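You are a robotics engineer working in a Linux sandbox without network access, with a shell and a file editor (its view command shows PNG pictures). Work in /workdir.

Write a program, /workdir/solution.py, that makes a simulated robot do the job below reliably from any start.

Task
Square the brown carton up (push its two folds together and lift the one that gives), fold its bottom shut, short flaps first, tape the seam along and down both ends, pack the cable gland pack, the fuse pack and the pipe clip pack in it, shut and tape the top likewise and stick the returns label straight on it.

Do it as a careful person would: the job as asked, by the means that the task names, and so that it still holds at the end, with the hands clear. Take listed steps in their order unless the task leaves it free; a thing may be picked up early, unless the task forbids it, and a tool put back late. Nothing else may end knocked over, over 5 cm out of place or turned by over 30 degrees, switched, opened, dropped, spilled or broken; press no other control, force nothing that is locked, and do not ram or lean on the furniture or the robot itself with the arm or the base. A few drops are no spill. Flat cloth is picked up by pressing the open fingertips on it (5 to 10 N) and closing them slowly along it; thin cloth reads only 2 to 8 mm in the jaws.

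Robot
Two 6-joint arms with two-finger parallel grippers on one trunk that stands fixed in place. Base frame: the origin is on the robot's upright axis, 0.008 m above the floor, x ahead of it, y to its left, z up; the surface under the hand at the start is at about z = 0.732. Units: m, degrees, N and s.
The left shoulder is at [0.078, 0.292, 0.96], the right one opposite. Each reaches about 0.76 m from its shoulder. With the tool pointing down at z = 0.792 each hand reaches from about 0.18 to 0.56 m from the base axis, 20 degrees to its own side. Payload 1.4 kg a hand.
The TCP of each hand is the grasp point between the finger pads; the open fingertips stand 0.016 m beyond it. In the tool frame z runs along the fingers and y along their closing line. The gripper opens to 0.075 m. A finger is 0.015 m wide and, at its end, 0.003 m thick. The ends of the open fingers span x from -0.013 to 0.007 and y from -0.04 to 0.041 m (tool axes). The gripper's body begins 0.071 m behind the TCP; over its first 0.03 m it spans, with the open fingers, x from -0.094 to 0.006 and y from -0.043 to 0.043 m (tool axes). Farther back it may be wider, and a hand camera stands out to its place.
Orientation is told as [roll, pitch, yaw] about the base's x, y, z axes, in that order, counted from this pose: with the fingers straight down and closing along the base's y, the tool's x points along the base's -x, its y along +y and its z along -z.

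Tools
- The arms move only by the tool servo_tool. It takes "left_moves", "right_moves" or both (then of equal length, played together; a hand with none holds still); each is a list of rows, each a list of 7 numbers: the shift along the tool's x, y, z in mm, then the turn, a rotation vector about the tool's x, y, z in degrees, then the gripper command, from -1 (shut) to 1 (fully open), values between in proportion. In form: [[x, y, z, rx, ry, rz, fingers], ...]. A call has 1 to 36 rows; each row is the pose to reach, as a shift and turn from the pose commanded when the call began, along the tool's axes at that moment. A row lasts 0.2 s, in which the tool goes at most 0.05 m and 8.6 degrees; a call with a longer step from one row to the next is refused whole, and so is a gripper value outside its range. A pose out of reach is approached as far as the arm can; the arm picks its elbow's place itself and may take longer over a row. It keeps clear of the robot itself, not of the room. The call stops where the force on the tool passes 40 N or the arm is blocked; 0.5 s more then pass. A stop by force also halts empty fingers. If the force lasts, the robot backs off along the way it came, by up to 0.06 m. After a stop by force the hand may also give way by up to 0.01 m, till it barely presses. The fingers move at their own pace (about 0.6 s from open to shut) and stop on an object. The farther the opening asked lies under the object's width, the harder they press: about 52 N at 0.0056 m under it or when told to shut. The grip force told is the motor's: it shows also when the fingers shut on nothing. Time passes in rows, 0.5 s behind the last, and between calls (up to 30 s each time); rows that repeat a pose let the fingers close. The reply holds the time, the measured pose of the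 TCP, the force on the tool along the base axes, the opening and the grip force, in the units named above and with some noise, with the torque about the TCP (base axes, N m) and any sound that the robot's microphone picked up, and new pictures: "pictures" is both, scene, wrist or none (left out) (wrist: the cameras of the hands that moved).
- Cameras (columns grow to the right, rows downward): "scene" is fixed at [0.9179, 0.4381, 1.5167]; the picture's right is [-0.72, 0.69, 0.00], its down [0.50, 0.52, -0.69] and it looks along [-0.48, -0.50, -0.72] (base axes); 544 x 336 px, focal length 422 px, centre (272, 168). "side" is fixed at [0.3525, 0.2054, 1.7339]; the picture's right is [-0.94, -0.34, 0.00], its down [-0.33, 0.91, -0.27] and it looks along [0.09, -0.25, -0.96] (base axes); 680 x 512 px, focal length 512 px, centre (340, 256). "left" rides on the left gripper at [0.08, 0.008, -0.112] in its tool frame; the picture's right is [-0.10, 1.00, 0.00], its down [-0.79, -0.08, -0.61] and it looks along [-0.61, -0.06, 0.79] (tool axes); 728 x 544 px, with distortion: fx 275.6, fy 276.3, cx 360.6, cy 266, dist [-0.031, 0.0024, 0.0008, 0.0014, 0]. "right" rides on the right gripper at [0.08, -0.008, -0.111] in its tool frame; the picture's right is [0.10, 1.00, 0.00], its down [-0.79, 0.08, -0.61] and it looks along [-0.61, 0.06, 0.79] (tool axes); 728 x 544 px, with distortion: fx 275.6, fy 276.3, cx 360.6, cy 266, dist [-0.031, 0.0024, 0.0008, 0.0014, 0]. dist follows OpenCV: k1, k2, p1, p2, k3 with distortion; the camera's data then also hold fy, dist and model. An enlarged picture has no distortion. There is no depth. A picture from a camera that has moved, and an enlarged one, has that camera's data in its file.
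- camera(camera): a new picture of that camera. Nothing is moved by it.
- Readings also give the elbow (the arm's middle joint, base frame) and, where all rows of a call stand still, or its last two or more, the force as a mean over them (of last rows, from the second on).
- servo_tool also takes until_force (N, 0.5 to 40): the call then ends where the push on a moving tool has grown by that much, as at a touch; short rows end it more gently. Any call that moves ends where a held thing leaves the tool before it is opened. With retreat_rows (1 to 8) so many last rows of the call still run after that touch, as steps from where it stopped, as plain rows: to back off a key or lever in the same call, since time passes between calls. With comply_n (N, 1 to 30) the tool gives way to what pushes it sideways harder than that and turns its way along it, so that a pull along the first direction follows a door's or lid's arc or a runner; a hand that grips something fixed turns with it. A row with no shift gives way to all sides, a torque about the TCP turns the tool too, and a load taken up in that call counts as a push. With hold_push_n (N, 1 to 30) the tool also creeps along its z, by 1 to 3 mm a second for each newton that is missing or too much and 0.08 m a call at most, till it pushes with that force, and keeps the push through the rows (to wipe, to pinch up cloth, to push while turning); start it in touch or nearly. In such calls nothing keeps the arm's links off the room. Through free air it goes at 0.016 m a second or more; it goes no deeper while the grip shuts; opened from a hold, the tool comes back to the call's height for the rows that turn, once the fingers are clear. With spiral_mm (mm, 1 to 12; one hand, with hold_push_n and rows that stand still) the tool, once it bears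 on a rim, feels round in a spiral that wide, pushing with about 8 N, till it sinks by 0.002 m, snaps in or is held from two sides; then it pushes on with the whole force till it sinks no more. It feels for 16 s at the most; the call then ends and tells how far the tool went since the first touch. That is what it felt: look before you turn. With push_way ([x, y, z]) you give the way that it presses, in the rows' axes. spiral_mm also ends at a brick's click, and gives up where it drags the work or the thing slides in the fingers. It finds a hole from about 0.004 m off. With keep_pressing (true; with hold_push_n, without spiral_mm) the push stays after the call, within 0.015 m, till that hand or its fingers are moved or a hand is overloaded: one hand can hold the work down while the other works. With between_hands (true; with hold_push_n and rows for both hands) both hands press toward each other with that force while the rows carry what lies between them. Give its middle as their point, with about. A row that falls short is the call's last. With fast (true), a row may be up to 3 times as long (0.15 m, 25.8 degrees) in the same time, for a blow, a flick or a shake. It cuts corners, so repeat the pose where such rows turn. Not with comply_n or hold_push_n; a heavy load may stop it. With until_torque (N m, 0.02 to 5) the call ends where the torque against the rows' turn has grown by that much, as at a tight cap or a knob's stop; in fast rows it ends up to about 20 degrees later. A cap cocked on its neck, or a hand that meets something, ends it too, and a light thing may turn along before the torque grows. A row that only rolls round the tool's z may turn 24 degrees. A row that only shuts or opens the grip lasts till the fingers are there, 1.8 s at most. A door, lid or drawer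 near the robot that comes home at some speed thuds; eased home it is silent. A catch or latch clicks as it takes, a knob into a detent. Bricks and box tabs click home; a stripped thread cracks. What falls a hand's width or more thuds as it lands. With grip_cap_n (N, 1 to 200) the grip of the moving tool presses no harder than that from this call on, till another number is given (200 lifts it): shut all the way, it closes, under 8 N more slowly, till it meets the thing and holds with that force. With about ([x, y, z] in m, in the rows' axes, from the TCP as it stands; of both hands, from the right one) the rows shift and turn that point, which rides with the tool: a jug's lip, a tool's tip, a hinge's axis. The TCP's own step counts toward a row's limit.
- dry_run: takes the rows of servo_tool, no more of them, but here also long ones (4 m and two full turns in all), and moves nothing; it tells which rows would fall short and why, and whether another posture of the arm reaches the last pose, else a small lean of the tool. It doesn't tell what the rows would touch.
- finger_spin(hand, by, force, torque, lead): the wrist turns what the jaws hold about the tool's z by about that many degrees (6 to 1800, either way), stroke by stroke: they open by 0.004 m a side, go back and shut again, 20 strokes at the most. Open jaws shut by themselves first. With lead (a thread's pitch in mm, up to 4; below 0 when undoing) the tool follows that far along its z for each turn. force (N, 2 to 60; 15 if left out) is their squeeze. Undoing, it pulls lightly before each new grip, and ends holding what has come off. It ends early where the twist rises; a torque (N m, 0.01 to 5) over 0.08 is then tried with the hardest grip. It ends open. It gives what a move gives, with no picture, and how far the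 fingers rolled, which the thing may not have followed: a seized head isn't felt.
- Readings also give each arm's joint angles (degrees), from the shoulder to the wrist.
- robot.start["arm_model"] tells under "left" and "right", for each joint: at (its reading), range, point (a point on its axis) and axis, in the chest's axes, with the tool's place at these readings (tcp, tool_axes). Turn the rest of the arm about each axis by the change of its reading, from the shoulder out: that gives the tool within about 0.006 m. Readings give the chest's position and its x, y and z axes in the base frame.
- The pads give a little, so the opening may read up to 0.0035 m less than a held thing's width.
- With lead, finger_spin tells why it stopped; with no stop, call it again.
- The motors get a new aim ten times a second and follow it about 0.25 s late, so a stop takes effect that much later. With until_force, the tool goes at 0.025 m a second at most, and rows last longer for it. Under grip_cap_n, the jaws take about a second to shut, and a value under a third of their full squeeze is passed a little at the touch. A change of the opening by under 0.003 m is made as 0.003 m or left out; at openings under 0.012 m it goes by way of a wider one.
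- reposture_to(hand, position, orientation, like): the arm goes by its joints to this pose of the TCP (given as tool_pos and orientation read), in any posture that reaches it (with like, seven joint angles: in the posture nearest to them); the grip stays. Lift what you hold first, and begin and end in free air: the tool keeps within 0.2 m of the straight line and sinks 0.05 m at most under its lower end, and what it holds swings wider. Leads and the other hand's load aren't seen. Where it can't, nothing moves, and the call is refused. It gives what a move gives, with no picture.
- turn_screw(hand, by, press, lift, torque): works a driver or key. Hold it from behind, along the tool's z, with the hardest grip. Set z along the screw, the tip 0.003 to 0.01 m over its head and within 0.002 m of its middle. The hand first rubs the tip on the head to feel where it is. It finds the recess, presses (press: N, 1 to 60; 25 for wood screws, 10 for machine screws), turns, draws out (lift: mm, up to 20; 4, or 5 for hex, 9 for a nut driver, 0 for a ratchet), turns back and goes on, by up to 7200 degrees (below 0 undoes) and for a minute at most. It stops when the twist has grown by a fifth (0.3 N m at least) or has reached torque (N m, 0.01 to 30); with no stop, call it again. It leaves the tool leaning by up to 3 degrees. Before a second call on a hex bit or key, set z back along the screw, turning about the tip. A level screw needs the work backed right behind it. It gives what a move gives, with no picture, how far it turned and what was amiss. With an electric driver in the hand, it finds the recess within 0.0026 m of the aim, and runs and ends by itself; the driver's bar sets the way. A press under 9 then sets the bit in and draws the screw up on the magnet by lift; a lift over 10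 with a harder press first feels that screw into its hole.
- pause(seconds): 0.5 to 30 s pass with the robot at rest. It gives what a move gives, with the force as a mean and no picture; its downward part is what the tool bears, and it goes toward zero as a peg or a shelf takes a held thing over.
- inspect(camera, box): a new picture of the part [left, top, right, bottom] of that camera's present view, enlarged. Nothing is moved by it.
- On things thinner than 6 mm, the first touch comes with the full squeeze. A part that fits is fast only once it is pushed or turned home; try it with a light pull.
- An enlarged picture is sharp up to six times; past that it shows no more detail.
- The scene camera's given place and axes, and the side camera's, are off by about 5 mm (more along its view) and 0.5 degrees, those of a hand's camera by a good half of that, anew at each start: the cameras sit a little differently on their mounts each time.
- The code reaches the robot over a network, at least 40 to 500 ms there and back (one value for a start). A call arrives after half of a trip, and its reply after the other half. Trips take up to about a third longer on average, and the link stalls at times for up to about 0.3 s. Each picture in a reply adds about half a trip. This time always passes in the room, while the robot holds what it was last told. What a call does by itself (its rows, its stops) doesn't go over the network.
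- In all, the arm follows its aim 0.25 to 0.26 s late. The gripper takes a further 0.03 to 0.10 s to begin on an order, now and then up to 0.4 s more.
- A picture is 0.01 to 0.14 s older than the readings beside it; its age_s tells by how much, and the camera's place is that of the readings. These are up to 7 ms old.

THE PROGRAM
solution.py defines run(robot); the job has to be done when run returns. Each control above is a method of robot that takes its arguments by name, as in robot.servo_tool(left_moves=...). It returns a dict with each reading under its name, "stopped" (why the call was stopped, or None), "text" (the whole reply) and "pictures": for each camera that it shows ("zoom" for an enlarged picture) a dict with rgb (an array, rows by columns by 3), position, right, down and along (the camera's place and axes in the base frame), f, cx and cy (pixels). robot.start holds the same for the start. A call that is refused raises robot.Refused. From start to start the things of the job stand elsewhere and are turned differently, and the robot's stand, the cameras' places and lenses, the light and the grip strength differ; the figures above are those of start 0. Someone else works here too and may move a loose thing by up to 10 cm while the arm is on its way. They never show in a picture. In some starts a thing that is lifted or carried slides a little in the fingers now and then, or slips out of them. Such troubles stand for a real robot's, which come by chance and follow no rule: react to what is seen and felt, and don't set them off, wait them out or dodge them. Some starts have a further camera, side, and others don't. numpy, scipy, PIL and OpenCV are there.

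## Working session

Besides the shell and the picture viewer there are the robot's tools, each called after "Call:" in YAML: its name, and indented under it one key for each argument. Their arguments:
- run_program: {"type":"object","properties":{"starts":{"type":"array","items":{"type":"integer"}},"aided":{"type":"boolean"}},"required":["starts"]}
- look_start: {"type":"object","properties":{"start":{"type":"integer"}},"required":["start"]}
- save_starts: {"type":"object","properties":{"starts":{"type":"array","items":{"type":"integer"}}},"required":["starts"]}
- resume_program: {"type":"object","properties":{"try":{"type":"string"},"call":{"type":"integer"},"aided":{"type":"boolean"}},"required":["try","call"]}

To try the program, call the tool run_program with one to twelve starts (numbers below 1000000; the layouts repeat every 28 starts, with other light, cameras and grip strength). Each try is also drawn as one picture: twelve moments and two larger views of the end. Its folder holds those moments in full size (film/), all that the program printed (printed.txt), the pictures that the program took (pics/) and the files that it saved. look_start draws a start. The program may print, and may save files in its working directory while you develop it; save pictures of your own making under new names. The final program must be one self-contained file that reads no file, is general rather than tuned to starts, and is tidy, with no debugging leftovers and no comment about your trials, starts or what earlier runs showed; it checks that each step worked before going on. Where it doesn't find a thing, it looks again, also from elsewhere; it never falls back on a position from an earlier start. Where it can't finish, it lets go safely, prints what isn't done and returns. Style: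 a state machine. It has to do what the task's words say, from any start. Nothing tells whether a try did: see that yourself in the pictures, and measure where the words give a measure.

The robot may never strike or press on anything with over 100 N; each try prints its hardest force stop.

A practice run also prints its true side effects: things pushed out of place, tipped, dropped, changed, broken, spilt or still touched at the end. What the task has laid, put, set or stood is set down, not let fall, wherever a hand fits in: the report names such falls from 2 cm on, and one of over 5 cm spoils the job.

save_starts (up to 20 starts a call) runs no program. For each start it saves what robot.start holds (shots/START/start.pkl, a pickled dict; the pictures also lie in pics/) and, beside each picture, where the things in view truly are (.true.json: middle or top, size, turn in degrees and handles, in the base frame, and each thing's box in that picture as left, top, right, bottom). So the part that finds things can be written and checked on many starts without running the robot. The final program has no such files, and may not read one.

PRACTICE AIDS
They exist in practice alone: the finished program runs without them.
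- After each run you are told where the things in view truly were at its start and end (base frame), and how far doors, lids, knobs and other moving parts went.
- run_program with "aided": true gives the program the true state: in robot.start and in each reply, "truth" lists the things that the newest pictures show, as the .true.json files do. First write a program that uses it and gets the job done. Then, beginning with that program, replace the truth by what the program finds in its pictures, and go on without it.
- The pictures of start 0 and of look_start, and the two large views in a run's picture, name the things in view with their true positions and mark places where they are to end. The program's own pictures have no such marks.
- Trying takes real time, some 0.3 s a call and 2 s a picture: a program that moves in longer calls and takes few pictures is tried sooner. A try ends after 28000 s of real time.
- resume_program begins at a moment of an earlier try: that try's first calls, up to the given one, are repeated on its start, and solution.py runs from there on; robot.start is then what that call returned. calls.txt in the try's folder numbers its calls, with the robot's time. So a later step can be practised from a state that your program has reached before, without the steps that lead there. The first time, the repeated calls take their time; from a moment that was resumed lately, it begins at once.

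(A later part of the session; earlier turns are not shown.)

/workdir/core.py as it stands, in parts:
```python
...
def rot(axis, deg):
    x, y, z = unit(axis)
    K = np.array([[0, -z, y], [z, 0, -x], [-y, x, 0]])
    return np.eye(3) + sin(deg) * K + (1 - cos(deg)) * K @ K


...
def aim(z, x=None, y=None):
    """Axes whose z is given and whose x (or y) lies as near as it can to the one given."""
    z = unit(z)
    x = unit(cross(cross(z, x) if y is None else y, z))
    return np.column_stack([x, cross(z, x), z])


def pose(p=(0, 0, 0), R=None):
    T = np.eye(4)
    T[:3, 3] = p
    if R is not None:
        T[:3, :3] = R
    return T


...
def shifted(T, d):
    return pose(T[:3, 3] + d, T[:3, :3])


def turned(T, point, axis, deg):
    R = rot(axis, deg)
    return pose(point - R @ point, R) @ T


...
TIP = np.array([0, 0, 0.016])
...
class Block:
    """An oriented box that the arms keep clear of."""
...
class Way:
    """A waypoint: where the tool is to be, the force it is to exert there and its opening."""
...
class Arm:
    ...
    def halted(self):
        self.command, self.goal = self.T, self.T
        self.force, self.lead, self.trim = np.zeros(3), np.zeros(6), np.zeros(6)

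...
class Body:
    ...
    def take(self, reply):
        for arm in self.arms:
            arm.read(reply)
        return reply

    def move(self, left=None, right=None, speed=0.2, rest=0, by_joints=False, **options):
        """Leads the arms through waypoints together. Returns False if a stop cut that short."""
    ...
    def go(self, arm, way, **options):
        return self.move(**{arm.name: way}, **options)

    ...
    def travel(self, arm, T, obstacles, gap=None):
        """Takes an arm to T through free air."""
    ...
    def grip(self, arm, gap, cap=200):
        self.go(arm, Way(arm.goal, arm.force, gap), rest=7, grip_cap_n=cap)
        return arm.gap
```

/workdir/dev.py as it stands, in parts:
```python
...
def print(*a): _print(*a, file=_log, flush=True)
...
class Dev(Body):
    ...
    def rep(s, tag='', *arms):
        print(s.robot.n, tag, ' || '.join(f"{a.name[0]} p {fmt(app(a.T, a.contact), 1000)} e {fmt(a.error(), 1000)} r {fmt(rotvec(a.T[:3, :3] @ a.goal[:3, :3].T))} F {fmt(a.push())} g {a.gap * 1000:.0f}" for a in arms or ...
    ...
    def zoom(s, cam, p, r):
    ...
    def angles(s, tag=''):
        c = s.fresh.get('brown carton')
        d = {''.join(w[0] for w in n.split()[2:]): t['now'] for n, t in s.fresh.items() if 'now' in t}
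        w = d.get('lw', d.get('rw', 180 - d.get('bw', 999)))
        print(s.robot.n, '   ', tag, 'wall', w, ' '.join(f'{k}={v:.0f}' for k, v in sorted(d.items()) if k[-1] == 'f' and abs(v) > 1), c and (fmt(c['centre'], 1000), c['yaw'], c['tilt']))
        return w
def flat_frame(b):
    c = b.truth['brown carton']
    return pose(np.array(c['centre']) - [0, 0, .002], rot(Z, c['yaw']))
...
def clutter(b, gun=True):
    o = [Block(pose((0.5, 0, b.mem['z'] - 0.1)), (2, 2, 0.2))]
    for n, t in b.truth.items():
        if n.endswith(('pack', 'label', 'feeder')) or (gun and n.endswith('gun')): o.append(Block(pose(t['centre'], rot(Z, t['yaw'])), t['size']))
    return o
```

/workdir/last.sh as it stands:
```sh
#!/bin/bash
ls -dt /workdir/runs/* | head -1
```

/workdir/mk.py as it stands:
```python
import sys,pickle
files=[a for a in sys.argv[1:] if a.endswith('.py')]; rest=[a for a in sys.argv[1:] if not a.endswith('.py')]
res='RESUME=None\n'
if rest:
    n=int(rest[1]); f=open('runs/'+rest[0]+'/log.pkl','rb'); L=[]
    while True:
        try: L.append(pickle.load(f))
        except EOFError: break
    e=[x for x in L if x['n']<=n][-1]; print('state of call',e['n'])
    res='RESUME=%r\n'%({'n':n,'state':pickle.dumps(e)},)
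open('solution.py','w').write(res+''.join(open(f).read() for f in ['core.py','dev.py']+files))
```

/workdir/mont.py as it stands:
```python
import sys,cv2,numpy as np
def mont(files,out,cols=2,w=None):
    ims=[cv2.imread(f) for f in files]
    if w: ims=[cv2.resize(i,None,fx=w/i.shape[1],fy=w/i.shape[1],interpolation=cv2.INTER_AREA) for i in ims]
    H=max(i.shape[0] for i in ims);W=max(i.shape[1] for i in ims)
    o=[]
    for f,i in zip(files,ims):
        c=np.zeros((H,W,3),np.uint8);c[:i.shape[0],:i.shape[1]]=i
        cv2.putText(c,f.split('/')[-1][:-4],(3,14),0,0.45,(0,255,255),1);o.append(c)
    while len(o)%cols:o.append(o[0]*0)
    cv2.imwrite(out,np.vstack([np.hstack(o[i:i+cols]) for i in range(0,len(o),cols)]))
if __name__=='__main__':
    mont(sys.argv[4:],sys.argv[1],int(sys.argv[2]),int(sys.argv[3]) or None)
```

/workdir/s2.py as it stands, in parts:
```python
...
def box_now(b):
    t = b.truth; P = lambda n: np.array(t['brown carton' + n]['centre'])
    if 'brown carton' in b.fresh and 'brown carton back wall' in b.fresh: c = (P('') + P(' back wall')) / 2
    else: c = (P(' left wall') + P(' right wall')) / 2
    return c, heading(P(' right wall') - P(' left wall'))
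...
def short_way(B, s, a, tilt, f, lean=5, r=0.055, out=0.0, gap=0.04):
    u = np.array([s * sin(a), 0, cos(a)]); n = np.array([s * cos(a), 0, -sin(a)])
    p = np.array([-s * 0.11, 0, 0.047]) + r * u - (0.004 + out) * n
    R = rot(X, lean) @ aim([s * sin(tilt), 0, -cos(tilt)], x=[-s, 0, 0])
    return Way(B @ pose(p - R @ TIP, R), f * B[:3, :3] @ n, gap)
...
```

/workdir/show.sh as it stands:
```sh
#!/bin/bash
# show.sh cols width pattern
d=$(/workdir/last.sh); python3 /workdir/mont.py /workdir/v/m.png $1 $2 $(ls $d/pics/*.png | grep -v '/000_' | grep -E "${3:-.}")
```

```bash
cd /workdir && cat > e7.py <<'EOF'
def run(robot):
    b = Dev(robot)
    c, yaw = box_now(b); print(c, yaw); B = pose(c, rot(Z, yaw))
    O = clutter(b) + [Block(B, (0.25, 0.16, 0.25))]
    b.right.halted()
    T = b.right.T; b.move(right=shifted(turned(T, T[:3, 3], B[:3, 0], 15), 0.06 * Z)); b.angles()
    for arm in (b.right, b.left): b.travel(arm, short_way(B, arm.sign, 0, 60, 0, 35, out=0.035).T, O, 0.05)
    b.angles()
    for a, t, f in ((0, 60, 0), (5, 60, 1), (10, 60, 2), (20, 60, 3), (35, 55, 4)):
        b.move(*(short_way(B, s, a, t, f, 35, gap=0.05) for s in (1, -1)), speed=0.05); b.rep(a); b.angles()
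        if a in (0, 10, 35): b.zoom('side', B[:3, 3] + 0.1 * Z, 0.2)
EOF
python3 mk.py s2.py e7.py 023_start22 33
```

```text
state of call 33
```

Call:
resume_program:
  try: "023_start22"
  call: 33
  aided: true

```text
start 22: the program ran to its end; ended at 72 s after 12 calls; force stops 0; side effects: pk carton left bottom is still touched; pk carton right bottom is still touched; picture: runs/025_start22/film.png
truly, at the start (base frame, m): brown carton middle [0.388, 0.018, 0.744], turned -83.0 degrees; cable gland pack middle [0.334, 0.222, 0.762], turned -67.0 degrees; brown carton inside top [0.344, 0.013, 0.821], turned -83.0 degrees; fuse pack middle [0.437, 0.199, 0.752], turned -172.0 degrees; pipe clip pack middle [0.287, 0.366, 0.761], turned -46.0 degrees; returns label middle [0.553, 0.252, 0.817], turned -97.0 degrees; brown carton front bottom flap middle [0.3, 0.008, 0.744], turned to 0.0 degrees (shut 90.0, open 0.0); brown carton left bottom flap middle [0.299, 0.043, 0.751], turned to 0.0 degrees (shut 90.0, open 0.0); brown carton back bottom flap middle [0.318, -0.141, 0.753], turned to 0.0 degrees (shut 90.0, open 0.0); brown carton right bottom flap middle [0.326, -0.176, 0.747], turned to -0.0 degrees (shut 90.0, open 0.0); brown carton left wall middle [0.384, 0.053, 0.751], turned to 2.0 degrees (shut 90.0, open 0.0); brown carton back wall middle [0.406, -0.13, 0.753], turned to 178.0 degrees (shut 90.0, open 0.0); brown carton right wall middle [0.411, -0.166, 0.747], turned to 2.0 degrees (shut 90.0, open 0.0); brown carton front top flap middle [0.476, 0.029, 0.744], turned to 0.0 degrees (shut 90.0, open 0.0); brown carton left top flap middle [0.468, 0.064, 0.751], turned to 0.0 degrees (shut 90.0, open 0.0);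 brown carton back top flap middle [0.494, -0.12, 0.753], turned to 0.0 degrees (shut 90.0, open 0.0)
truly, at the end (base frame, m): brown carton middle [0.28, -0.112, 0.869], turned -49.0 degrees; cable gland pack middle [0.334, 0.222, 0.762], turned -67.0 degrees; brown carton inside top [0.337, -0.061, 0.913], turned -49.0 degrees; fuse pack middle [0.437, 0.199, 0.752], turned -172.0 degrees; pipe clip pack middle [0.287, 0.366, 0.761], turned -46.0 degrees; returns label middle [0.553, 0.252, 0.817], turned -97.0 degrees; brown carton right bottom flap middle [0.426, -0.171, 0.953], turned to 8.1 degrees (shut 90.0, open 0.0); brown carton right wall middle [0.427, -0.176, 0.869], turned to 62.8 degrees (shut 90.0, open 0.0); brown carton left bottom flap middle [0.281, -0.009, 0.954], turned to 1.7 degrees (shut 90.0, open 0.0); brown carton left wall middle [0.28, -0.008, 0.869], turned to 62.8 degrees (shut 90.0, open 0.0); brown carton back bottom flap middle [0.429, -0.071, 0.958], turned to -1.5 degrees (shut 90.0, open 0.0); brown carton back wall middle [0.428, -0.072, 0.869], turned to 117.2 degrees (shut 90.0, open 0.0); brown carton front bottom flap middle [0.28, -0.112, 0.958], turned to 0.5 degrees (shut 90.0, open 0.0); brown carton right top flap middle [0.427, -0.176, 0.784], turned to 0.0 degrees (shut 90.0, open 0.0); brown carton left top flap middle [0.28, -0.008, 0.784], turned to -0.0 degrees (shut 90.0, open 0.0); brown carton back top flap middle [0.428, -0.072, 0.78], turned to -0.1 degrees (shut 90.0, open 0.0)
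truly, parts that move: brown carton front bottom flap turns from 90 (shut) to 0 (open) degrees: 0 at the start, 0 to 0.5 on the way, 0.5 at the end; brown carton left bottom flap turns from 90 (shut) to 0 (open) degrees: 0 at the start, 0 to 1.7 on the way, 1.7 at the end; brown carton back bottom flap turns from 90 (shut) to 0 (open) degrees: 0 at the start, -14.7 to 2 on the way, -1.5 at the end; brown carton right bottom flap turns from 90 (shut) to 0 (open) degrees: -0 at the start, -0 to 8.1 on the way, 8.1 at the end; brown carton left wall turns from 90 (shut) to 0 (open) degrees: 2 at the start, 2 to 81.3 on the way, 62.8 at the end; brown carton back wall turns from 90 (shut) to 0 (open) degrees: 178 at the start, 98.7 to 178 on the way, 117.2 at the end; brown carton right wall turns from 90 (shut) to 0 (open) degrees: 2 at the start, 2 to 81.3 on the way, 62.8 at the end; brown carton front top flap turns from 90 (shut) to 0 (open) degrees: 0 at the start, 0 to 4.3 on the way, 1.5 at the end
```

```bash
cd /workdir && cat $(./last.sh)/log.txt; ./show.sh 3 480 'zoom'
```

```text
[ 0.387 -0.066  0.869] -70.67367532670225
34      wall 78.8  ('311,-78,869', -70.0, 90)
!! reach 35 right [ -10.   27.   90.   87.   26. -154.]
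36      wall 78.8 ftf=2 ('311,-78,869', -70.0, 90)
!! reach 37 right [  -8.   24.   92.   83.   25. -151.]
37 0 l p 350,41,967 e 1,-0,-4 r 0,0,0 F -2,2,2 g 50 || r p 430,-210,948 e 6,-36,-23 r -29,14,-9 F 6,-2,54 g 50
37      wall 78.9 ftf=2 ('311,-81,869', -70.0, 90)
!! reach 40 right [  -3.   19.   99.   73.   24. -140.]
40 5 l p 353,34,971 e 2,-3,-0 r -0,-0,-0 F -1,1,1 g 50 || r p 428,-203,946 e 5,-34,-26 r -29,14,-9 F 6,-1,54 g 50
40      wall 78.9  ('309,-90,869', -68.0, 90)
!! reach 41 right [  -2.   18.  100.   71.   23. -138.]
41 10 l p 353,28,971 e 0,-5,-0 r -0,-0,-1 F -1,0,1 g 50 || r p 424,-197,943 e 3,-32,-28 r -28,15,-9 F 6,-1,53 g 50
41      wall 78.9  ('308,-98,869', -66.0, 90)
!! reach 43 right [  -1.   16.  102.   68.   23. -134.]
43 20 l p 353,20,963 e -3,-3,-6 r 0,1,-1 F -1,-0,1 g 50 || r p 422,-191,937 e 3,-35,-32 r -28,15,-10 F 5,0,50 g 50
43      wall 78.7 lbf=1 rbf=4 ('304,-109,869', -62.0, 90)
!! reach 44 right [   1.   13.  107.   59.   26. -127.]
44 35 l p 352,11,946 e -8,0,-17 r 2,2,-1 F -1,-0,1 g 50 || r p 414,-185,925 e -0,-42,-38 r -28,16,-10 F 6,6,42 g 50
44      wall 62.9 bbf=-2 lbf=2 rbf=8 ('280,-112,869', -49.0, 90)
```

View /workdir/v/m.png

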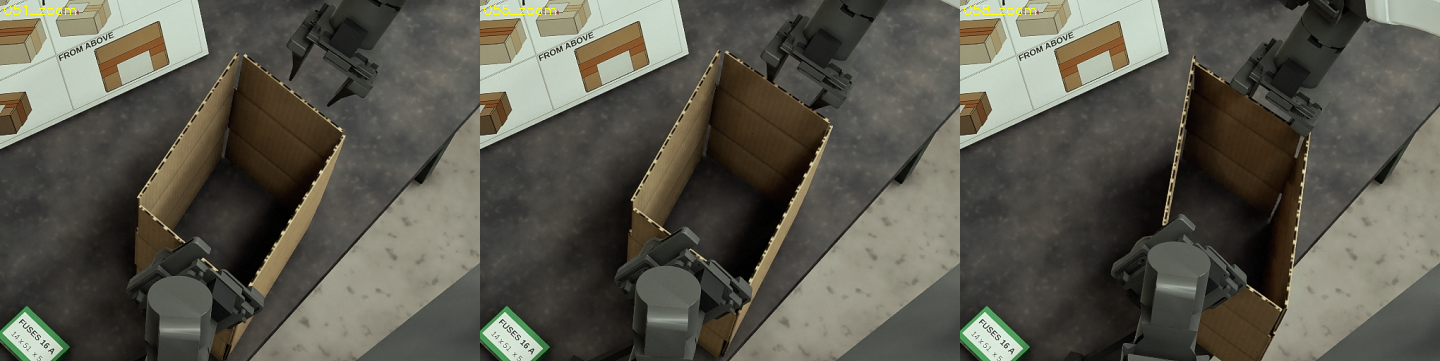

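```bash
cd /workdir && cat > e7.py <<'EOF'
def run(robot):
    b = Dev(robot); r = b.right
    c, yaw = box_now(b); B = pose(c, rot(Z, yaw))
    t = b.truth['brown carton back bottom flap']; H = pose(t['pivot'], rot(Z, yaw))
    def hold(a, back=0, gap=None): return Way(H @ pose((0, 0, 0), rot(X, a)) @ pose([0, 0.002, 0.062 + back], aim(-Z, x=X)), gap=gap)
    b.go(r, hold(3)); b.grip(r, 0, 15)
    for a in (20, 45, 70, 95):
        b.go(r, [hold(a - 12), hold(a)], speed=0.05); b.rep(a, r); b.angles(b.o['right_torque'])
    b.go(r, [hold(70), hold(50), hold(35)], speed=0.08); b.angles()
    b.go(r, [hold(35, gap=0.05)], rest=3); b.go(r, hold(35, 0.05)); b.angles()
    b.take(b.robot.pause(seconds=10)); b.angles()
    b.zoom('side', B[:3, 3] + 0.1 * Z, 0.2)
EOF
python3 mk.py s2.py e7.py 023_start22 33
```

```text
state of call 33
```

Call:
resume_program:
  try: "023_start22"
  call: 33
  aided: true

```text
start 22: the program ran to its end; ended at 89 s after 12 calls; force stops 0; side effects: pk carton back bottom is still touched; picture: runs/026_start22/film.png
truly, at the start (base frame, m): brown carton middle [0.388, 0.018, 0.744], turned -83.0 degrees; cable gland pack middle [0.334, 0.222, 0.762], turned -67.0 degrees; brown carton inside top [0.344, 0.013, 0.821], turned -83.0 degrees; fuse pack middle [0.437, 0.199, 0.752], turned -172.0 degrees; pipe clip pack middle [0.287, 0.366, 0.761], turned -46.0 degrees; returns label middle [0.553, 0.252, 0.817], turned -97.0 degrees; brown carton front bottom flap middle [0.3, 0.008, 0.744], turned to 0.0 degrees (shut 90.0, open 0.0); brown carton left bottom flap middle [0.299, 0.043, 0.751], turned to 0.0 degrees (shut 90.0, open 0.0); brown carton back bottom flap middle [0.318, -0.141, 0.753],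 turned to 0.0 degrees (shut 90.0, open 0.0); brown carton right bottom flap middle [0.326, -0.176, 0.747], turned to -0.0 degrees (shut 90.0, open 0.0); brown carton left wall middle [0.384, 0.053, 0.751], turned to 2.0 degrees (shut 90.0, open 0.0); brown carton back wall middle [0.406, -0.13, 0.753], turned to 178.0 degrees (shut 90.0, open 0.0); brown carton right wall middle [0.411, -0.166, 0.747], turned to 2.0 degrees (shut 90.0, open 0.0); brown carton front top flap middle [0.476, 0.029, 0.744], turned to 0.0 degrees (shut 90.0, open 0.0); brown carton left top flap middle [0.468, 0.064, 0.751], turned to 0.0 degrees (shut 90.0, open 0.0); brown carton back top flap middle [0.494, -0.12, 0.753], turned to 0.0 degrees (shut 90.0, open 0.0)
truly, at the end (base frame, m): brown carton middle [0.378, -0.061, 0.836], turned -72.0 degrees; cable gland pack middle [0.334, 0.222, 0.762], turned -67.0 degrees; fuse pack middle [0.437, 0.199, 0.752], turned -172.0 degrees; pipe clip pack middle [0.287, 0.366, 0.761], turned -46.0 degrees; returns label middle [0.553, 0.252, 0.817], turned -97.0 degrees; brown carton back bottom flap middle [0.429, -0.073, 0.99], turned to 23.5 degrees (shut 90.0, open 0.0); brown carton back wall middle [0.494, -0.052, 0.936], turned to 100.9 degrees (shut 90.0, open 0.0); brown carton right bottom flap middle [0.417, -0.182, 0.949], turned to -1.9 degrees (shut 90.0, open 0.0); brown carton left bottom flap middle [0.347, 0.032, 0.95], turned to -0.0 degrees (shut 90.0, open 0.0); brown carton front bottom flap middle [0.321, -0.08, 0.902], turned to -1.4 degrees (shut 90.0, open 0.0); brown carton right wall middle [0.471, -0.163, 0.886], turned to 79.1 degrees (shut 90.0, open 0.0); brown carton left wall middle [0.401, 0.05, 0.886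], turned to 79.1 degrees (shut 90.0, open 0.0); brown carton back top flap middle [0.55, -0.033, 0.869], turned to 0.0 degrees (shut 90.0, open 0.0); brown carton right top flap middle [0.524, -0.145, 0.822], turned to 0.4 degrees (shut 90.0, open 0.0); brown carton left top flap middle [0.454, 0.068, 0.823], turned to 0.0 degrees (shut 90.0, open 0.0); brown carton front top flap middle [0.435, -0.042, 0.77], turned to 2.7 degrees (shut 90.0, open 0.0)
truly, parts that move: brown carton front bottom flap turns from 90 (shut) to 0 (open) degrees: 0 at the start, -1.4 to 0.5 on the way, -1.4 at the end; brown carton left bottom flap turns from 90 (shut) to 0 (open) degrees: 0 at the start, 0 to 0 on the way, -0 at the end; brown carton back bottom flap turns from 90 (shut) to 0 (open) degrees: 0 at the start, -0.6 to 54 on the way, 23.5 at the end; brown carton right bottom flap turns from 90 (shut) to 0 (open) degrees: -0 at the start, -7.7 to -0 on the way, -1.9 at the end; brown carton left wall turns from 90 (shut) to 0 (open) degrees: 2 at the start, 2 to 80.9 on the way, 79.1 at the end; brown carton back wall turns from 90 (shut) to 0 (open) degrees: 178 at the start, 99.1 to 178 on the way, 100.9 at the end; brown carton right wall turns from 90 (shut) to 0 (open) degrees: 2 at the start, 2 to 80.9 on the way, 79.1 at the end; brown carton front top flap turns from 90 (shut) to 0 (open) degrees: 0 at the start, -0.5 to 8.3 on the way, 2.7 at the end
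```

```bash
cd /workdir && cat $(./last.sh)/log.txt; cat > e8.py <<'EOF'
def run(robot):
    b = Dev(robot); C = flat_frame(b); cx = C[:3, 0]
    def tip(p, R): return C @ pose(np.array(p) - R @ TIP, R)
    R = aim(-Z, x=-Y)
    b.move(Way(tip([-0.08, 0, 0.05], R), gap=0), Way(tip([0.15, -0.09, 0.05], R), gap=0))
    b.move([tip([-0.08, 0, 0.008], R), Way(tip([-0.08, 0, 0.008], R), -15 * Z)], speed=0.04)
    for f, y in ((6, -0.08), (2, -0.08), (2, 0)):
        b.move(right=[tip([0.15, y, 0.03], R), tip([0.15, y, 0.012], R), Way(tip([0.15, y, 0.012], R), -f * Z)], speed=0.04); b.rep('', b.right)
        for x in (0.12, 0.18):
            b.move(right=Way(tip([x, y, 0.012], R), -f * Z), speed=0.04); b.rep(x, b.right); b.angles(b.o['right_ft_force'])
        b.take(b.robot.pause(seconds=5)); b.rep('wait', b.right)
        b.move(right=tip([0.15, y, 0.03], R))
EOF
python3 mk.py e8.py
```

```text
!! reach 34 right [ 37.  60.  14. 104.  91. -73.]
!! reach 35 right [ 37.  60.  14. 104.  91. -73.]
!! reach 36 right [ 37.  49.  33.  91.  92. -72.]
36 20 r p 439,-62,972 e -10,-3,9 r 1,-3,-1 F 2,-1,-5 g 4
36     [-0.12, 0.44, 0.03] wall 77.4 bbf=16 ('301,-81,869', -71.0, 88)
37 45 r p 429,-63,961 e -5,1,9 r 1,-4,-0 F 6,0,-8 g 4
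37     [-0.08, 0.37, -0.14] wall 78.9 bbf=43 rbf=-6 ('308,-81,869', -70.0, 90)
38 70 r p 427,-62,981 e 4,6,44 r 5,-10,-1 F 11,3,-12 g 4
38     [-0.09, 0.58, 0.03] wall 80.6 bbf=52 ftf=7 rbf=-7 ('357,-67,854', -70.0, 65)
!! reach 39 right [  51.   46.  150. -112.  122.  -93.]
39 95 r p 421,-68,973 e 1,1,56 r 1,2,-1 F 5,1,13 g 3
39     [-0.41, 0.79, 0.1] wall 80.9 bbf=54 fbf=-1 ftf=8 rbf=-8 ('380,-61,835', -71.0, 51)
!! reach 40 right [  51.   37.  152. -100.  122.  -90.]
40      wall 80.8 bbf=9 fbf=-1 rbf=-2 ('392,-56,846', -72.0, 60)
42      wall 79.1 bbf=24 fbf=-1 rbf=-2 ('378,-61,836', -72.0, 48)
43      wall 79.1 bbf=24 fbf=-1 rbf=-2 ('378,-61,836', -72.0, 48)
```

Call:
run_program:
  starts: [22]
  aided: true

```text
start 22: the program ran to its end; ended at 43 s after 17 calls; force stops 0; side effects: pk carton left is still touched; picture: runs/027_start22/film.png
truly, at the start (base frame, m): brown carton middle [0.388, 0.018, 0.744], turned -83.0 degrees; cable gland pack middle [0.334, 0.222, 0.762], turned -67.0 degrees; brown carton inside top [0.344, 0.013, 0.821], turned -83.0 degrees; fuse pack middle [0.437, 0.199, 0.752], turned -172.0 degrees; pipe clip pack middle [0.287, 0.366, 0.761], turned -46.0 degrees; returns label middle [0.553, 0.252, 0.817], turned -97.0 degrees; brown carton front bottom flap middle [0.3, 0.008, 0.744], turned to 0.0 degrees (shut 90.0, open 0.0); brown carton left bottom flap middle [0.299, 0.043, 0.751], turned to 0.0 degrees (shut 90.0, open 0.0); brown carton back bottom flap middle [0.318, -0.141, 0.753], turned to 0.0 degrees (shut 90.0, open 0.0); brown carton right bottom flap middle [0.326, -0.176, 0.747], turned to -0.0 degrees (shut 90.0, open 0.0); brown carton left wall middle [0.384, 0.053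, 0.751], turned to 2.0 degrees (shut 90.0, open 0.0); brown carton back wall middle [0.406, -0.13, 0.753], turned to 178.0 degrees (shut 90.0, open 0.0); brown carton right wall middle [0.411, -0.166, 0.747], turned to 2.0 degrees (shut 90.0, open 0.0); brown carton front top flap middle [0.476, 0.029, 0.744], turned to 0.0 degrees (shut 90.0, open 0.0); brown carton left top flap middle [0.468, 0.064, 0.751], turned to 0.0 degrees (shut 90.0, open 0.0); brown carton back top flap middle [0.494, -0.12, 0.753], turned to 0.0 degrees (shut 90.0, open 0.0)
truly, at the end (base frame, m): brown carton middle [0.388, 0.018, 0.744], turned -83.0 degrees; cable gland pack middle [0.334, 0.222, 0.762], turned -67.0 degrees; brown carton inside top [0.344, 0.013, 0.821], turned -83.0 degrees; fuse pack middle [0.437, 0.199, 0.752], turned -172.0 degrees; pipe clip pack middle [0.287, 0.366, 0.761], turned -46.0 degrees; returns label middle [0.553, 0.252, 0.817], turned -97.0 degrees; brown carton back wall middle [0.406, -0.131, 0.753], turned to 178.0 degrees (shut 90.0, open 0.0); brown carton right wall middle [0.411, -0.166, 0.747], turned to 2.0 degrees (shut 90.0, open 0.0); brown carton left wall middle [0.384, 0.053, 0.75], turned to 2.0 degrees (shut 90.0, open 0.0); brown carton back top flap middle [0.495, -0.12, 0.753], turned to 0.0 degrees (shut 90.0, open 0.0); brown carton back bottom flap middle [0.318, -0.142, 0.753], turned to 0.5 degrees (shut 90.0, open 0.0); brown carton left top flap middle [0.468, 0.063, 0.75], turned to 0.0 degrees (shut 90.0, open 0.0); brown carton right top flap middle [0.495, -0.155, 0.747], turned to -0.0 degrees (shut 90.0, open 0.0); brown carton right bottom flap middle [0.326, -0.176, 0.747], turned to -0.1 degrees (shut 90.0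, open 0.0); brown carton left bottom flap middle [0.299, 0.042, 0.75], turned to 0.0 degrees (shut 90.0, open 0.0); brown carton front top flap middle [0.476, 0.029, 0.744], turned to 0.0 degrees (shut 90.0, open 0.0)
truly, parts that move: brown carton front bottom flap turns from 90 (shut) to 0 (open) degrees: 0 at the start, 0 to 0 on the way, 0 at the end; brown carton left bottom flap turns from 90 (shut) to 0 (open) degrees: 0 at the start, 0 to 0 on the way, 0 at the end; brown carton back bottom flap turns from 90 (shut) to 0 (open) degrees: 0 at the start, 0 to 0.5 on the way, 0.5 at the end; brown carton right bottom flap turns from 90 (shut) to 0 (open) degrees: -0 at the start, -0.1 to -0 on the way, -0.1 at the end; brown carton left wall turns from 90 (shut) to 0 (open) degrees: 2 at the start, 2 to 2 on the way, 2 at the end; brown carton back wall turns from 90 (shut) to 0 (open) degrees: 178 at the start, 178 to 178 on the way, 178 at the end; brown carton right wall turns from 90 (shut) to 0 (open) degrees: 2 at the start, 2 to 2 on the way, 2 at the end; brown carton front top flap turns from 90 (shut) to 0 (open) degrees: 0 at the start, 0 to 0 on the way, 0 at the end
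```

```bash
cd /workdir && cat $(./last.sh)/log.txt
```

```text
3  r p 327,-140,754 e -0,1,0 r 0,-0,0 F -0,-0,-8 g 0
4 0.12 r p 325,-136,754 e 2,-25,0 r -5,-0,0 F -2,4,-8 g 0
4     [0.2, -6.0, 8.0] wall 2.0  ('388,18,744', -83.0, 0)
5 0.18 r p 330,-149,755 e -1,21,1 r 5,0,0 F 1,-4,-4 g 0
5     [-0.2, 4.7, 3.4] wall 2.0  ('388,18,744', -83.0, 0)
6 wait r p 330,-151,755 e -0,20,1 r 4,0,0 F 1,-4,-4 g 0
8  r p 326,-139,755 e -0,1,1 r 1,-0,-0 F -0,0,-6 g 0
9 0.12 r p 323,-125,755 e -1,-14,1 r -3,0,-0 F -1,2,-4 g 0
9     [-1.6, -2.5, 2.3] wall 2.0  ('388,18,744', -83.0, 0)
10 0.18 r p 332,-155,756 e 1,15,2 r 3,-0,0 F 1,-3,-2 g 0
10     [1.4, 4.3, 2.2] wall 2.0  ('388,18,744', -83.0, 0)
11 wait r p 332,-157,755 e 2,14,1 r 3,-0,0 F 1,-3,-1 g 0
13  r p 407,-129,755 e 1,2,1 r 1,-0,0 F -0,-0,-5 g 0
14 0.12 r p 404,-116,756 e 1,-15,2 r -3,0,-0 F -1,3,-4 g 0
14     [-3.2, -3.2, 3.6] wall 2.0  ('388,18,744', -83.0, 0)
15 0.18 r p 411,-144,756 e 1,17,2 r 3,-0,0 F 1,-3,-1 g 0
15     [1.9, 3.4, 1.6] wall 2.0  ('388,18,744', -83.0, 0)
16 wait r p 411,-144,755 e 1,16,1 r 3,-0,0 F 1,-3,-1 g 0
```

```bash
cd /workdir
cat top.py; python3 -c "
import cv2
for f in ('s1','s2','s3','m2'): print(f,cv2.imread('/workdir/v/%s.png'%f).shape)"
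```

```text
import pickle,cv2,numpy as np,json,glob
def proj(c,P):
    d=P-c['position']; z=d@c['along']
    return c['cx']+c['f']*(d@c['right'])/z, c['cy']+c['f']*(d@c['down'])/z
res=0.0038
xs=np.arange(1.0,0.1,-res); ys=np.arange(0.65,-0.8,-res)
ims=[]
for s in range(28):
    d=pickle.load(open(f'shots/{s}/start.pkl','rb'))
    T={t['name']:t for f in glob.glob(f'shots/{s}/pics/*.true.json') for t in json.load(open(f))['things']}
    z=T['fuse pack']['foot_top_z'][0]
    P=np.stack([*np.meshgrid(xs,ys,indexing='ij'),np.full((len(xs),len(ys)),z)],-1)
    out=np.zeros(P.shape,np.uint8)
    for cam in ('scene','side'):
        c=d['pictures'][cam]; u,v=proj(c,P); H,W=c['rgb'].shape[:2]
        im=cv2.remap(c['rgb'][:,:,::-1],u.astype('f4'),v.astype('f4'),cv2.INTER_LINEAR)
        ok=(u>0)&(v>0)&(u<W-1)&(v<H-1); out[ok]=im[ok]
    px=lambda x,y:(int((0.65-y)/res),int((1-x)/res))
    for y in (0.3,-0.3): cv2.circle(out,px(0.06,y),int(0.486/res),(0,255,0),1)
    cv2.line(out,px(0.1,0),px(1,0),(255,255,0),1)
    cv2.putText(out,str(s),(5,20),0,0.7,(0,255,255),2); ims.append(out)
cv2.imwrite('v/m.png',np.vstack([np.hstack(ims[i:i+4]) for i in range(0,28,4)]))
s1 (1344, 1632, 3)
s2 (1024, 2040, 3)
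s3 (1208, 1960, 3)
m2 (1024, 1360, 3)
```

```bash
cd /workdir && ls
```

```text
base.py
core.py
dev.py
e1.py
e2.py
e3.py
e4.py
e5.py
e6.py
e7.py
e8.py
fr.py
g.py
k1.py
k2.py
kin.py
last.sh
log.pkl
log.txt
mk.py
mont.py
pics
runs
s1.py
s2.py
sheet.py
shots
show.sh
solution.py
start0
summ.py
top.py
v
```

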